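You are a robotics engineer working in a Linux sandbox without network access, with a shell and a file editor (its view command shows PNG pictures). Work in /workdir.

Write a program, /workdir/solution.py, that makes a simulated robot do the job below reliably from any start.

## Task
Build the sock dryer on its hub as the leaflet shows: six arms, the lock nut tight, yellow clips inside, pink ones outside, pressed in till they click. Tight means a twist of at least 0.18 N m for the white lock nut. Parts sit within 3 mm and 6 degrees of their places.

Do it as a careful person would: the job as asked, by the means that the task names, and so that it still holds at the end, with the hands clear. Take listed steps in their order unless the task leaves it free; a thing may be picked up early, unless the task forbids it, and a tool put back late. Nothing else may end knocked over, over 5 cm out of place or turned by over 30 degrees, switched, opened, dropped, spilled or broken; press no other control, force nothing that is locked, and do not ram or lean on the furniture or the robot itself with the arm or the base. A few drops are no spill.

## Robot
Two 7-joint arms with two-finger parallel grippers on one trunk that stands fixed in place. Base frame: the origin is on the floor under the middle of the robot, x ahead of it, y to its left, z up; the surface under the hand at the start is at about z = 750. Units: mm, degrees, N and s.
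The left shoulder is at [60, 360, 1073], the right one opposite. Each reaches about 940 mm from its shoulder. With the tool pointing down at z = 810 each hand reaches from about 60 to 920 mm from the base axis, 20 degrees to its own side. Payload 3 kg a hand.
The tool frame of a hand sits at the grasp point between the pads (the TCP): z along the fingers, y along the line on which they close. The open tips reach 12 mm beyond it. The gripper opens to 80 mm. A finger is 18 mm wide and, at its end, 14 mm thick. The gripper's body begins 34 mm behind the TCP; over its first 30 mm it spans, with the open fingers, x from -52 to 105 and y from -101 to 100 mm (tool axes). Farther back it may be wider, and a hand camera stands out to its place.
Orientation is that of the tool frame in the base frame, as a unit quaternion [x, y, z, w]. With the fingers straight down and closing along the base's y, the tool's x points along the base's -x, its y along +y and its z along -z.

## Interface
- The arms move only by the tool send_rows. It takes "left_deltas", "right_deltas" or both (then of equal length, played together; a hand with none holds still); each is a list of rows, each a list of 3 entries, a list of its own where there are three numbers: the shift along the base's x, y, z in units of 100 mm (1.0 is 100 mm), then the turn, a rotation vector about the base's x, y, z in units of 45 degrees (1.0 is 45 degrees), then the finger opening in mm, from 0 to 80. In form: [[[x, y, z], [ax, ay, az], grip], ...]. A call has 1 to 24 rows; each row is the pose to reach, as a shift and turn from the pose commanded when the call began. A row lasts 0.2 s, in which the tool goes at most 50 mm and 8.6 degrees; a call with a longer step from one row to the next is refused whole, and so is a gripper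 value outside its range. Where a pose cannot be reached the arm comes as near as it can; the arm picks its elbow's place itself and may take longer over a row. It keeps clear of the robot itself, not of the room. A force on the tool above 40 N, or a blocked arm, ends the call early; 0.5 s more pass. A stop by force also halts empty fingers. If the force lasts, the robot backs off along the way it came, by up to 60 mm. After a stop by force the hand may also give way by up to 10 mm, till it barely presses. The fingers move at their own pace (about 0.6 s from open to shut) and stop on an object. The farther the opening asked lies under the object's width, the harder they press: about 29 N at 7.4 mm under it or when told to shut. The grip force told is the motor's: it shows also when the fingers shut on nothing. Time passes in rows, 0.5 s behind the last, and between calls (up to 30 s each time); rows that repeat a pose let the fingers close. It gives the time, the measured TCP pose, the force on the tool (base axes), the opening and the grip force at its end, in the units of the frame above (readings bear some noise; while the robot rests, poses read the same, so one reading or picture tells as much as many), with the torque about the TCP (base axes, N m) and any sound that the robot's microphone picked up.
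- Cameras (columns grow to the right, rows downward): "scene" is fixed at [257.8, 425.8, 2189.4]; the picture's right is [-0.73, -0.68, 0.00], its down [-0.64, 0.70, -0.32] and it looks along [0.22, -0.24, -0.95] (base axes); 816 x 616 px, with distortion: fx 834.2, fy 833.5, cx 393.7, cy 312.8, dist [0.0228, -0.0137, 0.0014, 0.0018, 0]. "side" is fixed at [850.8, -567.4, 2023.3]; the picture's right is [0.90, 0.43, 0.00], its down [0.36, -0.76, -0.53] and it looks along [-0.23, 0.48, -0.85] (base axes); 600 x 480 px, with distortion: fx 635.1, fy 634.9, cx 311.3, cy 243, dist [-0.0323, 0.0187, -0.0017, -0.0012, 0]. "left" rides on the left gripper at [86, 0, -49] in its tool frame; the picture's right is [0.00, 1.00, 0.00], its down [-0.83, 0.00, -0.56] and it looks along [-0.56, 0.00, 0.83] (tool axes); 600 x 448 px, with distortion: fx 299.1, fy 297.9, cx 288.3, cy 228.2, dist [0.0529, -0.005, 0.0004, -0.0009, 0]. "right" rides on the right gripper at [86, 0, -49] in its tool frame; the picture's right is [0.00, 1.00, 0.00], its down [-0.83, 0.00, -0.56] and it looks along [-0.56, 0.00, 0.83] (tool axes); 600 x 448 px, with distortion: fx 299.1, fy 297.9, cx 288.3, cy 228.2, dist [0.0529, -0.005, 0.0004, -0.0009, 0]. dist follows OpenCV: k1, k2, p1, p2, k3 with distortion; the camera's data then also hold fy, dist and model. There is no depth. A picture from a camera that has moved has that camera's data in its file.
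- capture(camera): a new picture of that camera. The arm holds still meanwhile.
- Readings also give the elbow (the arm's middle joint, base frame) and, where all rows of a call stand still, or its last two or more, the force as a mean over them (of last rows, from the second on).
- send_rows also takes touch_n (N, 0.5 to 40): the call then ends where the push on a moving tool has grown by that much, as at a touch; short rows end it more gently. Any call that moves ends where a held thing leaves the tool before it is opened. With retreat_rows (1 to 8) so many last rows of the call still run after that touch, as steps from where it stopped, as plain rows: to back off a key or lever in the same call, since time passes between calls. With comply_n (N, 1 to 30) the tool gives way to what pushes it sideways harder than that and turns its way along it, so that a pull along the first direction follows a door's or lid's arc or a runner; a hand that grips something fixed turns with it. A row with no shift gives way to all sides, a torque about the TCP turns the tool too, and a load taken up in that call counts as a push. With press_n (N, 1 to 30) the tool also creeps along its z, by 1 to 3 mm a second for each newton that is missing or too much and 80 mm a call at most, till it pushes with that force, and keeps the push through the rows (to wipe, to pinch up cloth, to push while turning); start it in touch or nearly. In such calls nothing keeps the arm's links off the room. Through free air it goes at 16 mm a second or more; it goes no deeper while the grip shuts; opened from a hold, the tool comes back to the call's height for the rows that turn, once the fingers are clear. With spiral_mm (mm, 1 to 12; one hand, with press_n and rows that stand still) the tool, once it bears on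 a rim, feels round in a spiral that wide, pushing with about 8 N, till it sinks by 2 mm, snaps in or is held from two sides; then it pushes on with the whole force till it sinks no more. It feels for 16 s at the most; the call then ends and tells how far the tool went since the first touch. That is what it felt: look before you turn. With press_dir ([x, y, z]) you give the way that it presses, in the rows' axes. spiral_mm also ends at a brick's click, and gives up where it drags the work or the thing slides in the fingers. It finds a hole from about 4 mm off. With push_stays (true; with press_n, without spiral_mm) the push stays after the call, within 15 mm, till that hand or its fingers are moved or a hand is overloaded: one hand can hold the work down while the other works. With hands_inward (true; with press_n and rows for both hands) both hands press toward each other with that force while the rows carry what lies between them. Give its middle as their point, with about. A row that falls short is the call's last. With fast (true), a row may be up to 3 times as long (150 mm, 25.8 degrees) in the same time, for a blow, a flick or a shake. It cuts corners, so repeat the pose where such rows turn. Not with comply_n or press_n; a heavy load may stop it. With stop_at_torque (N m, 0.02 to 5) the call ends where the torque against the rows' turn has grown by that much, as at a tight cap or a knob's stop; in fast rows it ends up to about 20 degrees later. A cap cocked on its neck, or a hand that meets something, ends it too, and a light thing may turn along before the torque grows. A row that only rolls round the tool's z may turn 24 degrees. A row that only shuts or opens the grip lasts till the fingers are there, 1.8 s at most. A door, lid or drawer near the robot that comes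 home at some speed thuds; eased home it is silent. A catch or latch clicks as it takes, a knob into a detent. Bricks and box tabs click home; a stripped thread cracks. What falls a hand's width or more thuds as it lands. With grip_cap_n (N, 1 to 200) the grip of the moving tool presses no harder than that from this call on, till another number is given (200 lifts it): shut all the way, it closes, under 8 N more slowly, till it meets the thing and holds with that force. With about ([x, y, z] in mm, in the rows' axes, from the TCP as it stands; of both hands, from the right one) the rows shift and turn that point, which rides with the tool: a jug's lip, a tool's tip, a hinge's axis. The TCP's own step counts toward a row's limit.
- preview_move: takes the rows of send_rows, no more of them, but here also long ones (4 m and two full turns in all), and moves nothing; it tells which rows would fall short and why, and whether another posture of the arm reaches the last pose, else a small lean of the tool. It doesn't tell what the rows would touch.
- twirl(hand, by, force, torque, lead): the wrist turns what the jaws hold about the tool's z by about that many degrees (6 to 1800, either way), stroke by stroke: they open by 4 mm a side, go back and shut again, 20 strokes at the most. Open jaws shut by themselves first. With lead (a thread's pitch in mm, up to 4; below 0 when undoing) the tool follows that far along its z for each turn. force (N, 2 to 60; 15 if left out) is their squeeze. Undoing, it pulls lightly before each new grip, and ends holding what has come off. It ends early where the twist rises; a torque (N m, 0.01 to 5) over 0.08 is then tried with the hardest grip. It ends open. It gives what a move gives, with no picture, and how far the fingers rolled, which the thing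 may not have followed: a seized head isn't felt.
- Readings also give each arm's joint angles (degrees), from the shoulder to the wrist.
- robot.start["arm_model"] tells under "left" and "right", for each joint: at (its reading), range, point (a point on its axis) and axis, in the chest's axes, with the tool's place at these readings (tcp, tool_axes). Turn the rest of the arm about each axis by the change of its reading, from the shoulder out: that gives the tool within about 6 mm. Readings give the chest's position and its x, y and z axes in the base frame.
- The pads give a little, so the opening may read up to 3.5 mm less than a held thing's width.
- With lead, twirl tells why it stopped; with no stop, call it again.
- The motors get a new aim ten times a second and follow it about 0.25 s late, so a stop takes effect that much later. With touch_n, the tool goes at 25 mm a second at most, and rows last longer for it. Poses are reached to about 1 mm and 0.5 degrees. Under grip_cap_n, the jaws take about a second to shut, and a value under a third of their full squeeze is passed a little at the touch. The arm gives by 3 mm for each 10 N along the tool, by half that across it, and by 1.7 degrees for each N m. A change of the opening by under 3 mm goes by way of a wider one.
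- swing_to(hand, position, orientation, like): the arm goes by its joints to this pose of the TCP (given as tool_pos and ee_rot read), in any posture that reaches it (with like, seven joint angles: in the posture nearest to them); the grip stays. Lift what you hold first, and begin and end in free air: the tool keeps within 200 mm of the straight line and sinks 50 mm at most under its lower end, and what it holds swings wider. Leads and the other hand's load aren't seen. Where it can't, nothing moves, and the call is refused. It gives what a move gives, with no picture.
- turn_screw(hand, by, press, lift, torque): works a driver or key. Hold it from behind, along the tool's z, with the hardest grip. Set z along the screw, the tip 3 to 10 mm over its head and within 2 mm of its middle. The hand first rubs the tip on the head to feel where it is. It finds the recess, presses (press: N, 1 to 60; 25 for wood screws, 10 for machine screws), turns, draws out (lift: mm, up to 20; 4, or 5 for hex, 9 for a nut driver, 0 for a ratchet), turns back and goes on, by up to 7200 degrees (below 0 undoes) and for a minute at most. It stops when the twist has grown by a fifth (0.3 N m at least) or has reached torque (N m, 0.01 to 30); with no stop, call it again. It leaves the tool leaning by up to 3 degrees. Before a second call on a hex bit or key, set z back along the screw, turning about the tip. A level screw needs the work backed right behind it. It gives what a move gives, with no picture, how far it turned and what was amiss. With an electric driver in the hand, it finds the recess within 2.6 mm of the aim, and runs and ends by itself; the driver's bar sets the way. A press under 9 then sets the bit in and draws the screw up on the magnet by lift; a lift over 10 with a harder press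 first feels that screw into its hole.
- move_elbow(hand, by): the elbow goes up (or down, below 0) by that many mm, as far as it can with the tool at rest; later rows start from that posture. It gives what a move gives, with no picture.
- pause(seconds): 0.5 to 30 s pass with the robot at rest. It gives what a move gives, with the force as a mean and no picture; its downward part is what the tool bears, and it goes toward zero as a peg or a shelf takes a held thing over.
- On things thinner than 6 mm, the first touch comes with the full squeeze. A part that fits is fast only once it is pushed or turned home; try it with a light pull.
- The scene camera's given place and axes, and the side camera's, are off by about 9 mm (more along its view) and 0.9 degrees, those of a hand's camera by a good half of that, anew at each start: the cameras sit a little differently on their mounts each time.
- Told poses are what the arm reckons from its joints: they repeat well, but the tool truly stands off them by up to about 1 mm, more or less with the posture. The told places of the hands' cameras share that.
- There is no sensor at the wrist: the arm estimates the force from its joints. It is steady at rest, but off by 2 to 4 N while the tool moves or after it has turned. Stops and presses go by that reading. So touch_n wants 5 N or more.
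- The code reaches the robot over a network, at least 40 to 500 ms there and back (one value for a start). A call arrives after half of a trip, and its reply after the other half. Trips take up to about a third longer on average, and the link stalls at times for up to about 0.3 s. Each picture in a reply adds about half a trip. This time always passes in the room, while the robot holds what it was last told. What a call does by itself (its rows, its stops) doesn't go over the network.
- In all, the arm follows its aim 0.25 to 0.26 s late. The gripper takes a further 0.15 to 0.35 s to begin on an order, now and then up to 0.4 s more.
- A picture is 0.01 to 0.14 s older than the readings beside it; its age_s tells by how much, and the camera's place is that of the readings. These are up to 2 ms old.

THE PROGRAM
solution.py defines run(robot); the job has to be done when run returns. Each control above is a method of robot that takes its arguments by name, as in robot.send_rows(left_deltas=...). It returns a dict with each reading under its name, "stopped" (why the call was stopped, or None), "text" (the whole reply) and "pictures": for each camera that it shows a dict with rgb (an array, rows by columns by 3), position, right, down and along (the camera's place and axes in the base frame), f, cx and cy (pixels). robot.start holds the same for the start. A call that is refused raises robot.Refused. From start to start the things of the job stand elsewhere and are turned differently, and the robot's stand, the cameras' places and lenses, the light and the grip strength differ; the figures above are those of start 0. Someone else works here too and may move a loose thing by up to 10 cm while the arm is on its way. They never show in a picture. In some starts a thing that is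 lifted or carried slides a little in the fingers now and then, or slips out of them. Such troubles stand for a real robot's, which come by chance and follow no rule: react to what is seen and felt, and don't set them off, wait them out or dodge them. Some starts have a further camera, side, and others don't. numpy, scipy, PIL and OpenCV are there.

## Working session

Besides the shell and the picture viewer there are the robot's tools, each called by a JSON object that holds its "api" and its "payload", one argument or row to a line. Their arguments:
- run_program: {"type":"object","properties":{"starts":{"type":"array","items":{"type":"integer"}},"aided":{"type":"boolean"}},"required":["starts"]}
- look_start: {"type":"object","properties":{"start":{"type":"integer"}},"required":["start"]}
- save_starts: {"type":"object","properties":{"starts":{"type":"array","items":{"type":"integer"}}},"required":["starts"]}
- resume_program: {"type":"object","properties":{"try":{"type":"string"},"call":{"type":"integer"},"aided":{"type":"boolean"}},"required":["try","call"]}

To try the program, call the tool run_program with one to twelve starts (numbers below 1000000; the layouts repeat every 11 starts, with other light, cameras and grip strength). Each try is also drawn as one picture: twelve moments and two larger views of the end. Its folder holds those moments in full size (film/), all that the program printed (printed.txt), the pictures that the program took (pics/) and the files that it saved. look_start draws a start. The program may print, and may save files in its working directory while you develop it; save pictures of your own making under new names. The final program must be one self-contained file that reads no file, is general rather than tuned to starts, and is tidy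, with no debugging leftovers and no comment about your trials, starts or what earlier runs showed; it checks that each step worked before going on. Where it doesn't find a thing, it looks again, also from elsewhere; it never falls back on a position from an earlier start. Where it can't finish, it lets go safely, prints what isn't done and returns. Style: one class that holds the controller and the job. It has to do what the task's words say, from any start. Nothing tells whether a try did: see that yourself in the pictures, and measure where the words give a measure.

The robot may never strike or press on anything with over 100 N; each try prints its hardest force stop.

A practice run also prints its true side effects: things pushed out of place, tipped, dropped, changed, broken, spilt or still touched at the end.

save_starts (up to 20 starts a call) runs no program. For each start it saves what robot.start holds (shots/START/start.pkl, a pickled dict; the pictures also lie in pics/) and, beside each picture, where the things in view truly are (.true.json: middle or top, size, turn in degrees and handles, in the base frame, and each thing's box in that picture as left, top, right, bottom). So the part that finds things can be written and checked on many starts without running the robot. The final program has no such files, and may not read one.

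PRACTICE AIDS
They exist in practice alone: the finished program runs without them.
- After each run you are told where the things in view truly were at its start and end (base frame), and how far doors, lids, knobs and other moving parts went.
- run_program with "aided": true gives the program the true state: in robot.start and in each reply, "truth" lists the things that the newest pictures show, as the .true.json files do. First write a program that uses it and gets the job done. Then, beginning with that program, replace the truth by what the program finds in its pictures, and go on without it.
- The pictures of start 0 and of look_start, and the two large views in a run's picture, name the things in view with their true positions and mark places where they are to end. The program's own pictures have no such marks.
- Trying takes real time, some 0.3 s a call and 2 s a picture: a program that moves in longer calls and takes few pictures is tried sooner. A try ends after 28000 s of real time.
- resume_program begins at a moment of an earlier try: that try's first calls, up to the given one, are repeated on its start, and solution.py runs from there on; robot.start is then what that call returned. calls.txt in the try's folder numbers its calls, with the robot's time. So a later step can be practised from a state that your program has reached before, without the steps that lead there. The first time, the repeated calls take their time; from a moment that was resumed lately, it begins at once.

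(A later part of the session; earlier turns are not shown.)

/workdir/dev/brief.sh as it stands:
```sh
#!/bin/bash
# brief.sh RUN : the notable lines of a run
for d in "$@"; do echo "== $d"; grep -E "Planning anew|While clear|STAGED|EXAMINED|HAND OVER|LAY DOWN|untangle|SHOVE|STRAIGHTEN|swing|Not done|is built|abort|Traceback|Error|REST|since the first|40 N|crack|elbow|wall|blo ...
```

{"api": "run_program", "payload": {
  "starts": [44,45,46,47,48,49,50,51,52,53,54,57]
}}

```text
start 44: the program ran to its end; ended at 958 s after 291 calls; force stops 0; side effects: none; picture: runs/016_start44/film.png
truly, at the start (base frame, mm): teal dryer arm middle [839.0, 180.0, 758.0], turned -88.0 degrees; teal dryer arm middle [680.0, 341.0, 758.0], turned -8.0 degrees; teal dryer arm middle [598.0, 502.0, 758.0], turned -49.0 degrees; teal dryer arm middle [816.0, 316.0, 758.0], turned -136.0 degrees; teal dryer arm middle [499.0, 417.0, 758.0], turned -69.0 degrees; teal dryer arm middle [828.0, 517.0, 758.0], turned 6.0 degrees; yellow swivel clip middle [546.0, -173.0, 788.0], turned -22.0 degrees; yellow swivel clip middle [540.0, -218.0, 788.0], turned -11.0 degrees; yellow swivel clip middle [535.0, -262.0, 788.0], turned 0.0 degrees; yellow swivel clip middle [592.0, -178.0, 788.0], turned -19.0 degrees; yellow swivel clip middle [586.0, -223.0, 788.0], turned -8.0 degrees; yellow swivel clip middle [581.0, -268.0, 788.0], turned 3.0 degrees; pink swivel clip middle [733.0, -62.0, 788.0], turned -21.0 degrees; pink swivel clip middle [729.0, -106.0, 788.0], turned -10.0 degrees; pink swivel clip middle [724.0, -151.0, 788.0], turned 1.0 degrees; pink swivel clip middle [779.0, -66.0, 788.0], turned -18.0 degrees
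truly, at the end (base frame, mm): teal dryer arm middle [669.0, 184.0, 836.0], turned 91.0 degrees; teal dryer arm middle [743.0, 59.0, 836.0], turned -29.0 degrees; teal dryer arm middle [671.0, 16.0, 836.0], turned -89.0 degrees; teal dryer arm middle [597.0, 141.0, 836.0], turned 151.0 degrees; teal dryer arm middle [598.0, 57.0, 836.0], turned -149.0 degrees; teal dryer arm middle [742.0, 143.0, 836.0], turned 31.0 degrees; yellow swivel clip middle [742.0, 143.0, 867.0], turned 31.0 degrees; yellow swivel clip middle [596.0, 141.0, 867.0], turned -30.0 degrees; yellow swivel clip middle [597.0, 57.0, 867.0], turned 31.0 degrees; yellow swivel clip middle [744.0, 59.0, 867.0], turned -29.0 degrees; yellow swivel clip middle [669.0, 185.0, 867.0], turned 91.0 degrees; yellow swivel clip middle [671.0, 15.0, 867.0], turned 92.0 degrees; pink swivel clip middle [551.0, 167.0, 867.0], turned -30.0 degrees; pink swivel clip middle [668.0, 237.0, 867.0], turned -89.0 degrees; pink swivel clip middle [787.0, 171.0, 867.0], turned 32.0 degrees; pink swivel clip middle [790.0, 34.0, 867.0], turned -28.0 degrees
The sock dryer is built.
wall 1651 cpu 69

start 45: the program ran to its end; ended at 747 s after 258 calls; force stops 0; side effects: none; picture: runs/016_start45/film.png
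truly, at the start (base frame, mm): teal dryer arm middle [369.0, 258.0, 758.0], turned -160.0 degrees; teal dryer arm middle [422.0, 348.0, 758.0], turned 20.0 degrees; teal dryer arm middle [411.0, 448.0, 758.0], turned 150.0 degrees; teal dryer arm middle [515.0, 320.0, 758.0], turned 92.0 degrees; teal dryer arm middle [655.0, 272.0, 758.0], turned 9.0 degrees; teal dryer arm middle [643.0, 393.0, 758.0], turned 43.0 degrees; yellow swivel clip middle [373.0, -143.0, 788.0], turned 2.0 degrees; yellow swivel clip middle [387.0, -186.0, 788.0], turned 13.0 degrees; yellow swivel clip middle [400.0, -229.0, 788.0], turned 24.0 degrees; yellow swivel clip middle [417.0, -129.0, 788.0], turned 5.0 degrees; yellow swivel clip middle [431.0, -172.0, 788.0], turned 16.0 degrees; yellow swivel clip middle [444.0, -215.0, 788.0], turned 27.0 degrees; pink swivel clip middle [549.0, -216.0, 788.0], turned -3.0 degrees; pink swivel clip middle [558.0, -260.0, 788.0], turned 8.0 degrees; pink swivel clip middle [567.0, -304.0, 788.0], turned 19.0 degrees; pink swivel clip middle [594.0, -207.0, 788.0], turned 0.0 degrees
truly, at the end (base frame, mm): teal dryer arm middle [447.0, 7.0, 836.0], turned -149.0 degrees; teal dryer arm middle [593.0, 9.0, 836.0], turned -30.0 degrees; teal dryer arm middle [446.0, 92.0, 836.0], turned 150.0 degrees; teal dryer arm middle [518.0, 135.0, 836.0], turned 91.0 degrees; teal dryer arm middle [520.0, -34.0, 836.0], turned -90.0 degrees; teal dryer arm middle [592.0, 93.0, 836.0], turned 31.0 degrees; yellow swivel clip middle [446.0, 92.0, 867.0], turned -29.0 degrees; yellow swivel clip middle [447.0, 6.0, 867.0], turned 32.0 degrees; yellow swivel clip middle [520.0, -35.0, 867.0], turned 90.0 degrees; yellow swivel clip middle [593.0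, 9.0, 867.0], turned -29.0 degrees; yellow swivel clip middle [593.0, 94.0, 867.0], turned 30.0 degrees; yellow swivel clip middle [518.0, 135.0, 867.0], turned 91.0 degrees; pink swivel clip middle [402.0, -21.0, 867.0], turned 31.0 degrees; pink swivel clip middle [517.0, 187.0, 867.0], turned 91.0 degrees; pink swivel clip middle [521.0, -87.0, 867.0], turned 90.0 degrees; pink swivel clip middle [637.0, 120.0, 867.0], turned 31.0 degrees
The sock dryer is built.
wall 1266 cpu 62

start 46: the program ran to its end; ended at 930 s after 305 calls; force stops 0; side effects: none; picture: runs/016_start46/film.png
truly, at the start (base frame, mm): teal dryer arm middle [553.0, 189.0, 758.0], turned 20.0 degrees; teal dryer arm middle [709.0, 163.0, 758.0], turned -169.0 degrees; teal dryer arm middle [606.0, 328.0, 758.0], turned 25.0 degrees; teal dryer arm middle [838.0, 85.0, 758.0], turned -25.0 degrees; teal dryer arm middle [870.0, 232.0, 758.0], turned -56.0 degrees; teal dryer arm middle [778.0, 358.0, 758.0], turned 88.0 degrees; yellow swivel clip middle [523.0, -290.0, 788.0], turned -1.0 degrees; yellow swivel clip middle [534.0, -334.0, 788.0], turned 10.0 degrees; yellow swivel clip middle [544.0, -378.0, 788.0], turned 21.0 degrees; yellow swivel clip middle [567.0, -279.0, 788.0], turned 2.0 degrees; yellow swivel clip middle [578.0, -323.0, 788.0], turned 13.0 degrees; yellow swivel clip middle [589.0, -367.0, 788.0], turned 24.0 degrees; pink swivel clip middle [678.0, -270.0, 788.0], turned -24.0 degrees; pink swivel clip middle [672.0, -314.0, 788.0], turned -13.0 degrees; pink swivel clip middle [665.0, -359.0, 788.0], turned -2.0 degrees; pink swivel clip middle [724.0, -276.0, 788.0], turned -21.0 degrees
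truly, at the end (base frame, mm): teal dryer arm middle [743.0, -7.0, 836.0], turned 30.0 degrees; teal dryer arm middle [596.0, -91.0, 836.0], turned -151.0 degrees; teal dryer arm middle [671.0, -134.0, 836.0], turned -90.0 degrees; teal dryer arm middle [598.0, -7.0, 836.0], turned 150.0 degrees; teal dryer arm middle [743.0, -91.0, 836.0], turned -30.0 degrees; teal dryer arm middle [670.0, 34.0, 836.0], turned 91.0 degrees; yellow swivel clip middle [744.0, -92.0, 867.0], turned -30.0 degrees; yellow swivel clip middle [596.0, -91.0, 867.0], turned 29.0 degrees; yellow swivel clip middle [671.0, -135.0, 867.0], turned 91.0 degrees; yellow swivel clip middle [597.0, -7.0, 867.0], turned -30.0 degrees; yellow swivel clip middle [744.0, -7.0, 867.0], turned 30.0 degrees; yellow swivel clip middle [670.0, 35.0, 867.0], turned 91.0 degrees; pink swivel clip middle [552.0, 19.0, 867.0], turned -31.0 degrees; pink swivel clip middle [550.0, -116.0, 867.0], turned 29.0 degrees; pink swivel clip middle [671.0, -187.0, 867.0], turned 90.0 degrees; pink swivel clip middle [788.0, 19.0, 867.0], turned 31.0 degrees
The sock dryer is built.
wall 1528 cpu 100

start 47: the program ran to its end; ended at 752 s after 287 calls; force stops 0; side effects: none; picture: runs/016_start47/film.png
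truly, at the start (base frame, mm): teal dryer arm middle [706.0, 92.0, 758.0], turned -147.0 degrees; teal dryer arm middle [556.0, 161.0, 758.0], turned -176.0 degrees; teal dryer arm middle [552.0, 248.0, 758.0], turned -167.0 degrees; teal dryer arm middle [767.0, 188.0, 758.0], turned -168.0 degrees; teal dryer arm middle [601.0, 328.0, 758.0], turned -175.0 degrees; teal dryer arm middle [785.0, 308.0, 758.0], turned -34.0 degrees; yellow swivel clip middle [508.0, -249.0, 788.0], turned -14.0 degrees; yellow swivel clip middle [508.0, -294.0, 788.0], turned -3.0 degrees; yellow swivel clip middle [509.0, -339.0, 788.0], turned 8.0 degrees; yellow swivel clip middle [554.0, -248.0, 788.0], turned -11.0 degrees; yellow swivel clip middle [554.0, -293.0, 788.0], turned 0.0 degrees; yellow swivel clip middle [555.0, -338.0, 788.0], turned 11.0 degrees; pink swivel clip middle [654.0, -381.0, 788.0], turned -2.0 degrees; pink swivel clip middle [664.0, -425.0, 788.0], turned 9.0 degrees; pink swivel clip middle [674.0, -469.0, 788.0], turned 20.0 degrees; pink swivel clip middle [699.0, -371.0, 788.0], turned 1.0 degrees
truly, at the end (base frame, mm): teal dryer arm middle [671.0, -184.0, 836.0], turned -89.0 degrees; teal dryer arm middle [743.0, -141.0, 836.0], turned -29.0 degrees; teal dryer arm middle [597.0, -58.0, 836.0], turned 150.0 degrees; teal dryer arm middle [597.0, -144.0, 836.0], turned -149.0 degrees; teal dryer arm middle [670.0, -16.0, 836.0], turned 90.0 degrees; teal dryer arm middle [742.0, -57.0, 836.0], turned 32.0 degrees; yellow swivel clip middle [742.0, -56.0, 867.0], turned 32.0 degrees; yellow swivel clip middle [744.0, -141.0, 867.0], turned -29.0 degrees; yellow swivel clip middle [597.0, -144.0, 867.0], turned 31.0 degrees; yellow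 swivel clip middle [596.0, -58.0, 867.0], turned -30.0 degrees; yellow swivel clip middle [671.0, -185.0, 867.0], turned 91.0 degrees; yellow swivel clip middle [670.0, -15.0, 867.0], turned 90.0 degrees; pink swivel clip middle [551.0, -32.0, 867.0], turned -31.0 degrees; pink swivel clip middle [669.0, 37.0, 867.0], turned 90.0 degrees; pink swivel clip middle [786.0, -29.0, 867.0], turned 31.0 degrees; pink swivel clip middle [673.0, -237.0, 867.0], turned 91.0 degrees
The sock dryer is built.
wall 1341 cpu 66

start 48: the program ran to its end; ended at 816 s after 294 calls; force stops 0; side effects: none; picture: runs/016_start48/film.png
truly, at the start (base frame, mm): teal dryer arm middle [521.0, 190.0, 758.0], turned 88.0 degrees; teal dryer arm middle [698.0, 386.0, 758.0], turned -163.0 degrees; teal dryer arm middle [541.0, 327.0, 758.0], turned -43.0 degrees; teal dryer arm middle [718.0, 236.0, 758.0], turned 37.0 degrees; teal dryer arm middle [540.0, 437.0, 758.0], turned 13.0 degrees; teal dryer arm middle [833.0, 381.0, 758.0], turned 106.0 degrees; yellow swivel clip middle [542.0, -185.0, 788.0], turned 0.0 degrees; yellow swivel clip middle [554.0, -228.0, 788.0], turned 11.0 degrees; yellow swivel clip middle [565.0, -272.0, 788.0], turned 22.0 degrees; yellow swivel clip middle [587.0, -173.0, 788.0], turned 3.0 degrees; yellow swivel clip middle [598.0, -217.0, 788.0], turned 14.0 degrees; yellow swivel clip middle [610.0, -260.0, 788.0], turned 25.0 degrees; pink swivel clip middle [670.0, -155.0, 788.0], turned -11.0 degrees; pink swivel clip middle [673.0, -200.0, 788.0], turned 0.0 degrees; pink swivel clip middle [676.0, -245.0, 788.0], turned 11.0 degrees; pink swivel clip middle [716.0, -152.0, 788.0], turned -8.0 degrees
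truly, at the end (base frame, mm): teal dryer arm middle [597.0, 9.0, 836.0], turned -150.0 degrees; teal dryer arm middle [670.0, -34.0, 836.0], turned -89.0 degrees; teal dryer arm middle [744.0, 92.0, 836.0], turned 30.0 degrees; teal dryer arm middle [670.0, 135.0, 836.0], turned 90.0 degrees; teal dryer arm middle [743.0, 8.0, 836.0], turned -30.0 degrees; teal dryer arm middle [597.0, 93.0, 836.0], turned 150.0 degrees; yellow swivel clip middle [744.0, 8.0, 867.0], turned -30.0 degrees; yellow swivel clip middle [597.0, 8.0, 867.0], turned 30.0 degrees; yellow swivel clip middle [597.0, 93.0, 867.0], turned 151.0 degrees; yellow swivel clip middle [745.0, 93.0, 867.0], turned 30.0 degrees; yellow swivel clip middle [670.0, 135.0, 867.0], turned 91.0 degrees; yellow swivel clip middle [670.0, -34.0, 867.0], turned 91.0 degrees; pink swivel clip middle [670.0, 187.0, 867.0], turned -90.0 degrees; pink swivel clip middle [790.0, 119.0, 867.0], turned 29.0 degrees; pink swivel clip middle [552.0, -18.0, 867.0], turned 30.0 degrees; pink swivel clip middle [789.0, -18.0, 867.0], turned -30.0 degrees
The sock dryer is built.
wall 1332 cpu 78

start 49: the program ran to its end; ended at 821 s after 276 calls; force stops 0; side effects: none; picture: runs/016_start49/film.png
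truly, at the start (base frame, mm): teal dryer arm middle [552.0, 143.0, 758.0], turned -78.0 degrees; teal dryer arm middle [586.0, 303.0, 758.0], turned -8.0 degrees; teal dryer arm middle [547.0, 253.0, 758.0], turned 5.0 degrees; teal dryer arm middle [472.0, 150.0, 758.0], turned -107.0 degrees; teal dryer arm middle [747.0, 119.0, 758.0], turned 150.0 degrees; teal dryer arm middle [779.0, 239.0, 758.0], turned 94.0 degrees; yellow swivel clip middle [469.0, -286.0, 788.0], turned -5.0 degrees; yellow swivel clip middle [477.0, -330.0, 788.0], turned 6.0 degrees; yellow swivel clip middle [485.0, -375.0, 788.0], turned 17.0 degrees; yellow swivel clip middle [515.0, -278.0, 788.0], turned -2.0 degrees; yellow swivel clip middle [522.0, -323.0, 788.0], turned 9.0 degrees; yellow swivel clip middle [530.0, -367.0, 788.0], turned 20.0 degrees; pink swivel clip middle [608.0, -315.0, 788.0], turned 8.0 degrees; pink swivel clip middle [625.0, -356.0, 788.0], turned 19.0 degrees; pink swivel clip middle [642.0, -398.0, 788.0], turned 30.0 degrees; pink swivel clip middle [650.0, -297.0, 788.0], turned 11.0 degrees
truly, at the end (base frame, mm): teal dryer arm middle [620.0, -184.0, 836.0], turned -90.0 degrees; teal dryer arm middle [693.0, -142.0, 836.0], turned -30.0 degrees; teal dryer arm middle [693.0, -59.0, 836.0], turned 30.0 degrees; teal dryer arm middle [547.0, -142.0, 836.0], turned -150.0 degrees; teal dryer arm middle [547.0, -58.0, 836.0], turned 150.0 degrees; teal dryer arm middle [621.0, -16.0, 836.0], turned 89.0 degrees; yellow swivel clip middle [693.0, -142.0, 867.0], turned -30.0 degrees; yellow swivel clip middle [694.0, -58.0, 867.0], turned 30.0 degrees; yellow swivel clip middle [620.0, -185.0, 867.0], turned 90.0 degrees; yellow swivel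 clip middle [546.0, -58.0, 867.0], turned -29.0 degrees; yellow swivel clip middle [546.0, -143.0, 867.0], turned 30.0 degrees; yellow swivel clip middle [621.0, -15.0, 867.0], turned 91.0 degrees; pink swivel clip middle [739.0, -168.0, 867.0], turned -29.0 degrees; pink swivel clip middle [501.0, -169.0, 867.0], turned 30.0 degrees; pink swivel clip middle [620.0, -237.0, 867.0], turned 90.0 degrees; pink swivel clip middle [739.0, -32.0, 867.0], turned 30.0 degrees
The sock dryer is built.
wall 1380 cpu 67

start 50: the program ran to its end; ended at 855 s after 293 calls; force stops 0; side effects: none; picture: runs/016_start50/film.png
truly, at the start (base frame, mm): teal dryer arm middle [583.0, 310.0, 758.0], turned -20.0 degrees; teal dryer arm middle [425.0, 388.0, 758.0], turned 175.0 degrees; teal dryer arm middle [722.0, 124.0, 758.0], turned 36.0 degrees; teal dryer arm middle [483.0, 153.0, 758.0], turned -67.0 degrees; teal dryer arm middle [728.0, 239.0, 758.0], turned 25.0 degrees; teal dryer arm middle [392.0, 152.0, 758.0], turned 111.0 degrees; yellow swivel clip middle [416.0, -311.0, 788.0], turned -26.0 degrees; yellow swivel clip middle [408.0, -355.0, 788.0], turned -15.0 degrees; yellow swivel clip middle [399.0, -399.0, 788.0], turned -4.0 degrees; yellow swivel clip middle [461.0, -320.0, 788.0], turned -23.0 degrees; yellow swivel clip middle [453.0, -364.0, 788.0], turned -12.0 degrees; yellow swivel clip middle [444.0, -408.0, 788.0], turned -1.0 degrees; pink swivel clip middle [638.0, -314.0, 788.0], turned 0.0 degrees; pink swivel clip middle [650.0, -357.0, 788.0], turned 11.0 degrees; pink swivel clip middle [662.0, -401.0, 788.0], turned 22.0 degrees; pink swivel clip middle [683.0, -302.0, 788.0], turned 3.0 degrees
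truly, at the end (base frame, mm): teal dryer arm middle [497.0, -91.0, 836.0], turned -150.0 degrees; teal dryer arm middle [498.0, -7.0, 836.0], turned 149.0 degrees; teal dryer arm middle [643.0, -7.0, 836.0], turned 31.0 degrees; teal dryer arm middle [570.0, -134.0, 836.0], turned -90.0 degrees; teal dryer arm middle [643.0, -92.0, 836.0], turned -30.0 degrees; teal dryer arm middle [570.0, 35.0, 836.0], turned 91.0 degrees; yellow swivel clip middle [644.0, -92.0, 867.0], turned -30.0 degrees; yellow swivel clip middle [496.0, -92.0, 867.0], turned 30.0 degrees; yellow swivel clip middle [570.0, 36.0, 867.0], turned 91.0 degrees; yellow swivel clip middle [497.0, -7.0, 867.0], turned -30.0 degrees; yellow swivel clip middle [644.0, -7.0, 867.0], turned 31.0 degrees; yellow swivel clip middle [570.0, -135.0, 867.0], turned 90.0 degrees; pink swivel clip middle [452.0, 20.0, 867.0], turned -30.0 degrees; pink swivel clip middle [688.0, 20.0, 867.0], turned 31.0 degrees; pink swivel clip middle [570.0, -187.0, 867.0], turned 90.0 degrees; pink swivel clip middle [451.0, -117.0, 867.0], turned 30.0 degrees
The sock dryer is built.
wall 1435 cpu 77

start 51: the program ran to its end; ended at 832 s after 288 calls; force stops 0; side effects: none; picture: runs/016_start51/film.png
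truly, at the start (base frame, mm): teal dryer arm middle [226.0, 202.0, 758.0], turned 129.0 degrees; teal dryer arm middle [371.0, 269.0, 758.0], turned -73.0 degrees; teal dryer arm middle [326.0, 410.0, 758.0], turned 45.0 degrees; teal dryer arm middle [576.0, 295.0, 758.0], turned 9.0 degrees; teal dryer arm middle [580.0, 147.0, 758.0], turned -85.0 degrees; teal dryer arm middle [569.0, 375.0, 758.0], turned 7.0 degrees; yellow swivel clip middle [291.0, -218.0, 788.0], turned -5.0 degrees; yellow swivel clip middle [299.0, -262.0, 788.0], turned 6.0 degrees; yellow swivel clip middle [306.0, -306.0, 788.0], turned 17.0 degrees; yellow swivel clip middle [337.0, -210.0, 788.0], turned -2.0 degrees; yellow swivel clip middle [344.0, -254.0, 788.0], turned 9.0 degrees; yellow swivel clip middle [352.0, -299.0, 788.0], turned 20.0 degrees; pink swivel clip middle [461.0, -166.0, 788.0], turned -22.0 degrees; pink swivel clip middle [456.0, -211.0, 788.0], turned -11.0 degrees; pink swivel clip middle [450.0, -255.0, 788.0], turned 0.0 degrees; pink swivel clip middle [507.0, -171.0, 788.0], turned -19.0 degrees
truly, at the end (base frame, mm): teal dryer arm middle [347.0, 91.0, 836.0], turned 151.0 degrees; teal dryer arm middle [422.0, -34.0, 836.0], turned -88.0 degrees; teal dryer arm middle [419.0, 134.0, 836.0], turned 90.0 degrees; teal dryer arm middle [493.0, 93.0, 836.0], turned 31.0 degrees; teal dryer arm middle [348.0, 7.0, 836.0], turned -149.0 degrees; teal dryer arm middle [493.0, 9.0, 836.0], turned -29.0 degrees; yellow swivel clip middle [494.0, 8.0, 867.0], turned -29.0 degrees; yellow swivel clip middle [346.0, 91.0, 867.0], turned -30.0 degrees; yellow swivel clip middle [422.0, -35.0, 867.0], turned 91.0 degrees; yellow swivel clip middle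 [347.0, 7.0, 867.0], turned 31.0 degrees; yellow swivel clip middle [493.0, 93.0, 867.0], turned 31.0 degrees; yellow swivel clip middle [419.0, 135.0, 867.0], turned 90.0 degrees; pink swivel clip middle [539.0, -17.0, 867.0], turned -30.0 degrees; pink swivel clip middle [538.0, 120.0, 867.0], turned 31.0 degrees; pink swivel clip middle [301.0, 117.0, 867.0], turned 150.0 degrees; pink swivel clip middle [419.0, 187.0, 867.0], turned -89.0 degrees
The sock dryer is built.
wall 1472 cpu 71

start 52: the program ran to its end; ended at 849 s after 310 calls; force stops 0; side effects: none; picture: runs/016_start52/film.png
truly, at the start (base frame, mm): teal dryer arm middle [518.0, 188.0, 758.0], turned -95.0 degrees; teal dryer arm middle [594.0, 60.0, 758.0], turned -99.0 degrees; teal dryer arm middle [537.0, -84.0, 758.0], turned -99.0 degrees; teal dryer arm middle [697.0, 117.0, 758.0], turned -52.0 degrees; teal dryer arm middle [689.0, 286.0, 758.0], turned 21.0 degrees; teal dryer arm middle [812.0, 208.0, 758.0], turned 96.0 degrees; yellow swivel clip middle [557.0, -357.0, 788.0], turned 20.0 degrees; yellow swivel clip middle [582.0, -394.0, 788.0], turned 31.0 degrees; yellow swivel clip middle [608.0, -431.0, 788.0], turned 42.0 degrees; yellow swivel clip middle [595.0, -331.0, 788.0], turned 23.0 degrees; yellow swivel clip middle [620.0, -368.0, 788.0], turned 34.0 degrees; yellow swivel clip middle [646.0, -405.0, 788.0], turned 45.0 degrees; pink swivel clip middle [762.0, -309.0, 788.0], turned 0.0 degrees; pink swivel clip middle [774.0, -352.0, 788.0], turned 11.0 degrees; pink swivel clip middle [785.0, -396.0, 788.0], turned 22.0 degrees; pink swivel clip middle [807.0, -297.0, 788.0], turned 3.0 degrees
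truly, at the end (base frame, mm): teal dryer arm middle [720.0, -183.0, 836.0], turned -90.0 degrees; teal dryer arm middle [792.0, -142.0, 836.0], turned -30.0 degrees; teal dryer arm middle [792.0, -58.0, 836.0], turned 30.0 degrees; teal dryer arm middle [647.0, -142.0, 836.0], turned -150.0 degrees; teal dryer arm middle [646.0, -58.0, 836.0], turned 150.0 degrees; teal dryer arm middle [719.0, -15.0, 836.0], turned 91.0 degrees; yellow swivel clip middle [646.0, -142.0, 867.0], turned 29.0 degrees; yellow swivel clip middle [720.0, -184.0, 867.0], turned 90.0 degrees; yellow swivel clip middle [645.0, -57.0, 867.0], turned 150.0 degrees; yellow swivel clip middle [793.0, -142.0, 867.0], turned -30.0 degrees; yellow swivel clip middle [719.0, -14.0, 867.0], turned 90.0 degrees; yellow swivel clip middle [793.0, -57.0, 867.0], turned 31.0 degrees; pink swivel clip middle [600.0, -31.0, 867.0], turned -31.0 degrees; pink swivel clip middle [838.0, -168.0, 867.0], turned 150.0 degrees; pink swivel clip middle [718.0, 38.0, 867.0], turned 91.0 degrees; pink swivel clip middle [601.0, -168.0, 867.0], turned 30.0 degrees
The sock dryer is built.
wall 1589 cpu 85

start 53: the program ran to its end; ended at 830 s after 283 calls; force stops 0; side effects: none; picture: runs/016_start53/film.png
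truly, at the start (base frame, mm): teal dryer arm middle [588.0, 174.0, 758.0], turned -105.0 degrees; teal dryer arm middle [439.0, -106.0, 758.0], turned -106.0 degrees; teal dryer arm middle [478.0, 201.0, 758.0], turned -126.0 degrees; teal dryer arm middle [819.0, 361.0, 758.0], turned -121.0 degrees; teal dryer arm middle [764.0, 155.0, 758.0], turned -86.0 degrees; teal dryer arm middle [567.0, 345.0, 758.0], turned 158.0 degrees; yellow swivel clip middle [474.0, -228.0, 788.0], turned -10.0 degrees; yellow swivel clip middle [478.0, -273.0, 788.0], turned 1.0 degrees; yellow swivel clip middle [482.0, -317.0, 788.0], turned 12.0 degrees; yellow swivel clip middle [520.0, -224.0, 788.0], turned -7.0 degrees; yellow swivel clip middle [524.0, -268.0, 788.0], turned 4.0 degrees; yellow swivel clip middle [528.0, -313.0, 788.0], turned 15.0 degrees; pink swivel clip middle [674.0, -300.0, 788.0], turned 5.0 degrees; pink swivel clip middle [689.0, -343.0, 788.0], turned 16.0 degrees; pink swivel clip middle [705.0, -385.0, 788.0], turned 27.0 degrees; pink swivel clip middle [717.0, -285.0, 788.0], turned 8.0 degrees
truly, at the end (base frame, mm): teal dryer arm middle [693.0, -92.0, 836.0], turned -31.0 degrees; teal dryer arm middle [693.0, -8.0, 836.0], turned 30.0 degrees; teal dryer arm middle [547.0, -8.0, 836.0], turned 151.0 degrees; teal dryer arm middle [547.0, -93.0, 836.0], turned -150.0 degrees; teal dryer arm middle [620.0, -134.0, 836.0], turned -90.0 degrees; teal dryer arm middle [620.0, 35.0, 836.0], turned 91.0 degrees; yellow swivel clip middle [693.0, -93.0, 867.0], turned -30.0 degrees; yellow swivel clip middle [694.0, -7.0, 867.0], turned 30.0 degrees; yellow swivel clip middle [620.0, 35.0, 867.0], turned 90.0 degrees; yellow swivel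 clip middle [546.0, -8.0, 867.0], turned -29.0 degrees; yellow swivel clip middle [547.0, -93.0, 867.0], turned 30.0 degrees; yellow swivel clip middle [620.0, -135.0, 867.0], turned 91.0 degrees; pink swivel clip middle [502.0, -119.0, 867.0], turned 30.0 degrees; pink swivel clip middle [739.0, 19.0, 867.0], turned -150.0 degrees; pink swivel clip middle [738.0, -119.0, 867.0], turned 150.0 degrees; pink swivel clip middle [501.0, 18.0, 867.0], turned -29.0 degrees
The sock dryer is built.
wall 1496 cpu 90

start 54: the program ran to its end; ended at 869 s after 290 calls; force stops 1, the hardest at 40 N; side effects: none; picture: runs/016_start54/film.png
truly, at the start (base frame, mm): teal dryer arm middle [618.0, 187.0, 758.0], turned -177.0 degrees; teal dryer arm middle [907.0, 218.0, 758.0], turned 12.0 degrees; teal dryer arm middle [558.0, 292.0, 758.0], turned -54.0 degrees; teal dryer arm middle [776.0, 160.0, 758.0], turned -176.0 degrees; teal dryer arm middle [703.0, 245.0, 758.0], turned -3.0 degrees; teal dryer arm middle [774.0, 337.0, 758.0], turned 60.0 degrees; yellow swivel clip middle [536.0, -197.0, 788.0], turned -20.0 degrees; yellow swivel clip middle [532.0, -242.0, 788.0], turned -9.0 degrees; yellow swivel clip middle [528.0, -287.0, 788.0], turned 2.0 degrees; yellow swivel clip middle [582.0, -201.0, 788.0], turned -17.0 degrees; yellow swivel clip middle [578.0, -246.0, 788.0], turned -6.0 degrees; yellow swivel clip middle [574.0, -291.0, 788.0], turned 5.0 degrees; pink swivel clip middle [793.0, -293.0, 788.0], turned -28.0 degrees; pink swivel clip middle [782.0, -336.0, 788.0], turned -17.0 degrees; pink swivel clip middle [772.0, -380.0, 788.0], turned -6.0 degrees; pink swivel clip middle [838.0, -303.0, 788.0], turned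 -25.0 degrees
truly, at the end (base frame, mm): teal dryer arm middle [744.0, -91.0, 836.0], turned -29.0 degrees; teal dryer arm middle [670.0, 35.0, 836.0], turned 91.0 degrees; teal dryer arm middle [672.0, -134.0, 836.0], turned -89.0 degrees; teal dryer arm middle [598.0, -8.0, 836.0], turned 150.0 degrees; teal dryer arm middle [598.0, -92.0, 836.0], turned -149.0 degrees; teal dryer arm middle [743.0, -7.0, 836.0], turned 31.0 degrees; yellow swivel clip middle [672.0, -135.0, 867.0], turned -89.0 degrees; yellow swivel clip middle [745.0, -92.0, 867.0], turned -29.0 degrees; yellow swivel clip middle [597.0, -92.0, 867.0], turned 32.0 degrees; yellow swivel clip middle [597.0, -7.0, 867.0], turned -29.0 degrees; yellow swivel clip middle [744.0, -6.0, 867.0], turned 31.0 degrees; yellow swivel clip middle [670.0, 35.0, 867.0], turned 91.0 degrees; pink swivel clip middle [790.0, -117.0, 867.0], turned -30.0 degrees; pink swivel clip middle [669.0, 87.0, 867.0], turned 91.0 degrees; pink swivel clip middle [553.0, -119.0, 867.0], turned 30.0 degrees; pink swivel clip middle [552.0, 18.0, 867.0], turned -29.0 degrees
The sock dryer is built.
wall 1521 cpu 91

start 57: the program ran to its end; ended at 813 s after 262 calls; force stops 0; side effects: none; picture: runs/016_start57/film.png
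truly, at the start (base frame, mm): teal dryer arm middle [553.0, 189.0, 758.0], turned 20.0 degrees; teal dryer arm middle [709.0, 163.0, 758.0], turned -169.0 degrees; teal dryer arm middle [606.0, 328.0, 758.0], turned 25.0 degrees; teal dryer arm middle [838.0, 85.0, 758.0], turned -25.0 degrees; teal dryer arm middle [870.0, 232.0, 758.0], turned -56.0 degrees; teal dryer arm middle [778.0, 358.0, 758.0], turned 88.0 degrees; yellow swivel clip middle [523.0, -290.0, 788.0], turned -1.0 degrees; yellow swivel clip middle [534.0, -334.0, 788.0], turned 10.0 degrees; yellow swivel clip middle [544.0, -378.0, 788.0], turned 21.0 degrees; yellow swivel clip middle [567.0, -279.0, 788.0], turned 2.0 degrees; yellow swivel clip middle [578.0, -323.0, 788.0], turned 13.0 degrees; yellow swivel clip middle [589.0, -367.0, 788.0], turned 24.0 degrees; pink swivel clip middle [678.0, -270.0, 788.0], turned -24.0 degrees; pink swivel clip middle [672.0, -314.0, 788.0], turned -13.0 degrees; pink swivel clip middle [665.0, -359.0, 788.0], turned -2.0 degrees; pink swivel clip middle [724.0, -276.0, 788.0], turned -21.0 degrees
truly, at the end (base frame, mm): teal dryer arm middle [743.0, -6.0, 836.0], turned 31.0 degrees; teal dryer arm middle [598.0, -93.0, 836.0], turned -149.0 degrees; teal dryer arm middle [671.0, -134.0, 836.0], turned -90.0 degrees; teal dryer arm middle [597.0, -8.0, 836.0], turned 150.0 degrees; teal dryer arm middle [743.0, -91.0, 836.0], turned -30.0 degrees; teal dryer arm middle [670.0, 35.0, 836.0], turned 91.0 degrees; yellow swivel clip middle [744.0, -91.0, 867.0], turned -30.0 degrees; yellow swivel clip middle [743.0, -6.0, 867.0], turned 31.0 degrees; yellow swivel clip middle [670.0, 36.0, 867.0], turned 91.0 degrees; yellow swivel clip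 middle [596.0, -8.0, 867.0], turned -29.0 degrees; yellow swivel clip middle [598.0, -93.0, 867.0], turned 31.0 degrees; yellow swivel clip middle [671.0, -134.0, 867.0], turned 90.0 degrees; pink swivel clip middle [789.0, -117.0, 867.0], turned -29.0 degrees; pink swivel clip middle [551.0, 18.0, 867.0], turned -30.0 degrees; pink swivel clip middle [553.0, -120.0, 867.0], turned 31.0 degrees; pink swivel clip middle [788.0, 21.0, 867.0], turned 31.0 degrees
The sock dryer is built.
wall 1399 cpu 80
```

```bash
cd /workdir && ls runs | tail -15 && dev/brief.sh runs/016_* 2>&1 | cut -c1-220 | head -120; grep -n "40 N" runs/016_start54/log.txt | cut -c1-300
```

```text
015_start41
015_start42
015_start43
016_start44
016_start45
016_start46
016_start47
016_start48
016_start49
016_start50
016_start51
016_start52
016_start53
016_start54
016_start57
== runs/016_start44
[97 225s]   to REST [610.  -4.] cost 178
[121 284s]   to REST [550. 100.] cost 131
[253 873s] elbow right [[-25.0, -59.0, 0.0, 142.0, -0.0, 97.0, -25.0], [26.0, -69.0, -24.0, 140.0, -23.0, 106.0, 10.0]] [ 20.47 244.15  49.64]
The sock dryer is built.
wall 1651 cpu 69
== runs/016_start45
Planning anew: the arm is not where it was seen.
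[51 126s] EXAMINED arm [520. 415. 758.] [520.57 416.3  750.31  -0.18  -0.57  95.38] score 0.9 0.9
[104 245s] elbow left [[-25.0, -59.0, -0.0, 142.0, -0.0, 97.0, -25.0], [24.0, -68.0, -23.0, 140.0, -22.0, 105.0, 9.0]] [  25.44 -233.07   47.19]
[189 593s] elbow right [[11.0, 21.0, 0.0, 125.0, 2.0, 46.0, 5.0], [67.0, 37.0, -57.0, 123.0, 39.0, 56.0, -20.0]] [  32.56 -145.57   41.72]
The sock dryer is built.
wall 1266 cpu 62
== runs/016_start46
[22 60s] elbow right [[27.0, 26.0, -0.0, 100.0, 0.0, 53.0, -3.0], [76.0, 44.0, -60.0, 98.0, 42.0, 64.0, -27.0]] [  59.07 -126.24   47.68]
Planning anew: the arm sits in the fingers otherwise than planned.
[83 204s] SHOVE arm left [838.  85. 750.  -0.  -0. -25.] -> [843. 112. 750.  -0.  -0. -64.] [784.  86. 771. -25.  14.  62.] 65 17
[97 261s] EXAMINED arm [845.  98. 758.] [845.84  96.94 750.09   0.41  -0.29 -77.3 ] score 0.89 0.89
    [106] send_rows: stopped in row 3 (left hand): it sank and bears again, or is held from two sides | the left tool went since the first touch: [-2.
    [118] send_rows: stopped in row 13 (right hand): the held thing left the tool | heard: thud
Planning anew: the lock nut slipped out of the right hand.
[127 347s] EXAMINED lock nut [ 779. -234.  758.] [ 779.14 -233.42  749.85    0.01   -0.21  -70.51] score 0.75 0.76
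[131 367s]   to REST [550. -49.] cost 143
[157 590s] STRAIGHTEN [595.  -9.]
[163 608s] STRAIGHTEN [596.  -7.]
[169 621s] STRAIGHTEN [596. -91.]
Planning anew: the yellow clip is not where it was seen.
The sock dryer is built.
wall 1528 cpu 100
== runs/016_start47
[97 212s] elbow left [[-25.0, -59.0, -0.0, 142.0, 0.0, 97.0, -25.0], [18.0, -66.0, -21.0, 140.0, -20.0, 103.0, 4.0]] [  31.49 -204.18   36.33]
[120 420s] STRAIGHTEN [741. -55.]
[126 434s] STRAIGHTEN [743. -57.]
[132 445s] STRAIGHTEN [ 743. -142.]
Planning anew: the fingers met something on their way in.
[205 587s] STRAIGHTEN [597. -55.]
[211 599s] STRAIGHTEN [596. -57.]
Planning anew: the pink clip sits in the fingers otherwise than planned.
The sock dryer is built.
wall 1341 cpu 66
== runs/016_start48
[22 57s] elbow left [[27.0, 26.0, -0.0, 100.0, 0.0, 54.0, -3.0], [73.0, 42.0, -56.0, 98.0, 39.0, 62.0, -26.0]] [ 54.52 116.41  40.11]
Planning anew: the arm is not where it was seen.
[61 146s] EXAMINED arm [513. 355. 758.] [499.29 369.41 749.7    0.27  -0.3  -44.39] score 0.84 0.84
[109 262s]   to REST [610. 154.] cost 128
[134 474s] elbow right [[38.0, 39.0, -0.0, 66.0, -20.0, 79.0, -77.0], [78.0, 69.0, -84.0, 64.0, 49.0, 88.0, -106.0]] [  63.   -111.19   88.22]
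[136 476s] STRAIGHTEN [667. 135.]
[137 483s] elbow right [[-25.0, -59.0, 0.0, 142.0, -0.0, 97.0, -25.0], [18.0, -66.0, -21.0, 140.0, -20.0, 103.0, 5.0]] [ 30.44 206.47  36.54]
[144 497s] STRAIGHTEN [669. 135.]
[150 509s] STRAIGHTEN [744.  93.]
[156 525s] STRAIGHTEN [743.   8.]
The sock dryer is built.
wall 1332 cpu 78
== runs/016_start49
[99 242s]   to REST [680.   4.] cost 180
[124 480s] elbow left [[43.0, 30.0, -0.0, 81.0, -21.0, 64.0, -98.0], [1.0, 50.0, 66.0, 78.0, -65.0, 84.0, -81.0]] [-92.5  -77.9   51.62]
[126 482s] STRAIGHTEN [692. -56.]
[132 495s] STRAIGHTEN [693. -57.]
[138 509s] STRAIGHTEN [693. -58.]
[144 523s] STRAIGHTEN [620. -16.]
The sock dryer is built.
wall 1380 cpu 67
== runs/016_start50
Planning anew: the arm is not where it was seen.
[57 140s] elbow left [[-25.0, -59.0, -0.0, 142.0, -0.0, 97.0, -25.0], [20.0, -67.0, -22.0, 140.0, -20.0, 104.0, 6.0]] [  28.3  -217.02   39.94]
[63 157s] EXAMINED arm [430.  93. 758.] [430.28  93.53 750.05   0.51  -0.26 111.01] score 0.86 0.87
    [83] send_rows: stopped in row 3 (left hand): it sank and bears again, or is held from two sides | the left tool went since the first touch: [-0.3
[91 237s] elbow left [[44.0, 30.0, 0.0, 108.0, -0.0, 41.0, -108.0], [3.0, 41.0, 44.0, 106.0, -38.0, 49.0, -84.0]] [-80.72 -87.02  30.47]
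    [95] send_rows: stopped in row 3 (left hand): it sank and bears again, or is held from two sides | the left tool went since the first touch: [-2.2
[115 297s]   to REST [690. -49.] cost 114
[143 538s] STRAIGHTEN [642.  -4.]
[149 553s] STRAIGHTEN [643.  -5.]
[155 565s] STRAIGHTEN [643.  -5.]
[286 838s] STRAIGHTEN [644.  -5.]
The sock dryer is built.
wall 1435 cpu 77
== runs/016_start51
[28 76s] elbow left [[-3.0, -27.0, -0.0, 161.0, -0.0, 47.0, -153.0], [46.0, -41.0, -51.0, 158.0, -38.0, 57.0, -124.0]] [  -3.1  -168.48   45.42]
[98 236s] elbow left [[-25.0, -59.0, 0.0, 142.0, -0.0, 97.0, -25.0], [26.0, -68.0, -24.0, 140.0, -23.0, 106.0, 11.0]] [  20.28 -244.09   49.21]
[121 447s] STRAIGHTEN [345.  90.]
[127 461s] STRAIGHTEN [349.   5.]
[133 476s] STRAIGHTEN [417. 135.]
[140 495s] STRAIGHTEN [495.  11.]
[146 510s] STRAIGHTEN [492.  96.]
[152 524s] STRAIGHTEN [422. -34.]
The sock dryer is built.
wall 1472 cpu 71
== runs/016_start52
[22 54s] elbow right [[21.0, 31.0, 0.0, 93.0, 0.0, 56.0, -9.0], [62.0, 44.0, -52.0, 91.0, 37.0, 64.0, -29.0]] [  38.88 -109.78   35.7 ]
[64 151s] elbow left [[-26.0, -59.0, -0.0, 142.0, -0.0, 97.0, -25.0], [21.0, -67.0, -22.0, 140.0, -20.0, 104.0, 6.0]] [  27.72 -218.36   40.01]
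[92 226s]   to REST [660.   4.] cost 264
Planning anew: the arm sits in the fingers otherwise than planned.
[95 236s]   to REST [ 600. -100.] cost 101
[123 313s]   to REST [ 600. -100.] cost 146
[153 537s] STRAIGHTEN [644. -60.]
[159 550s] STRAIGHTEN [ 647. -145.]
[165 566s] STRAIGHTEN [792. -56.]
[171 579s] STRAIGHTEN [717. -15.]
[177 590s] STRAIGHTEN [ 794. -141.]
The sock dryer is built.
wall 1589 cpu 85
== runs/016_start53
    [75] send_rows: stopped in row 12 (left hand): the held thing left the tool | heard: thud
Planning anew: the arm slipped out of the left hand.
[83 187s] EXAMINED arm [775. 289. 758.] [ 775.35  287.67  750.53    0.28   -1.02 -127.09] score 0.83 0.83
[101 251s]   to REST [ 560. -154.] cost 172
    [115] send_rows: stopped in row 3 (left hand): it sank and bears again, or is held from two sides | the left tool went since the first touch: [0.2
Planning anew: the lock nut is not where it was seen.
[132 329s] EXAMINED lock nut [ 553. -395.  758.] [ 552.71 -394.76  749.73    0.24   -0.34 -139.74] score 0.7 0.71
[282 828s] elbow right [[-25.0, -59.0, 0.0, 142.0, -0.0, 97.0, -25.0], [26.0, -68.0, -24.0, 140.0, -22.0, 106.0, 10.0]] [ 21.23 241.51  48.5 ]
The sock dryer is built.
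wall 1496 cpu 90
== runs/016_start54
[22 57s] elbow right [[27.0, 27.0, 0.0, 99.0, -0.0, 54.0, -3.0], [74.0, 43.0, -58.0, 97.0, 40.0, 63.0, -26.0]] [  57.3  -121.29   43.71]
[43 111s] elbow right [[-26.0, -59.0, -0.0, 142.0, 0.0, 97.0, -26.0], [20.0, -66.0, -22.0, 140.0, -20.0, 104.0, 6.0]] [ 28.54 214.45  38.47]
[104 269s] LAY DOWN lock nut [701. 245. 800.] -210.12
[111 296s] elbow right [[-26.0, -59.0, -0.0, 142.0, 0.0, 97.0, -26.0], [19.0, -66.0, -21.0, 140.0, -20.0, 104.0, 6.0]] [ 29.77 211.88  38.42]
[122 321s] EXAMINED lock nut [704. 245. 758.] [703.8  244.62 750.07   0.07  -0.42 -37.98] score 0.76 0.76
Planning anew: the lock nut sits in the fingers otherwise than planned.
[129 345s]   to REST [610.  54.] cost 81
138:    [168] send_rows: stopped in row 9 (left hand): the force on the tool passed its limit at 40 N (the readings are from after the stop) | 
```

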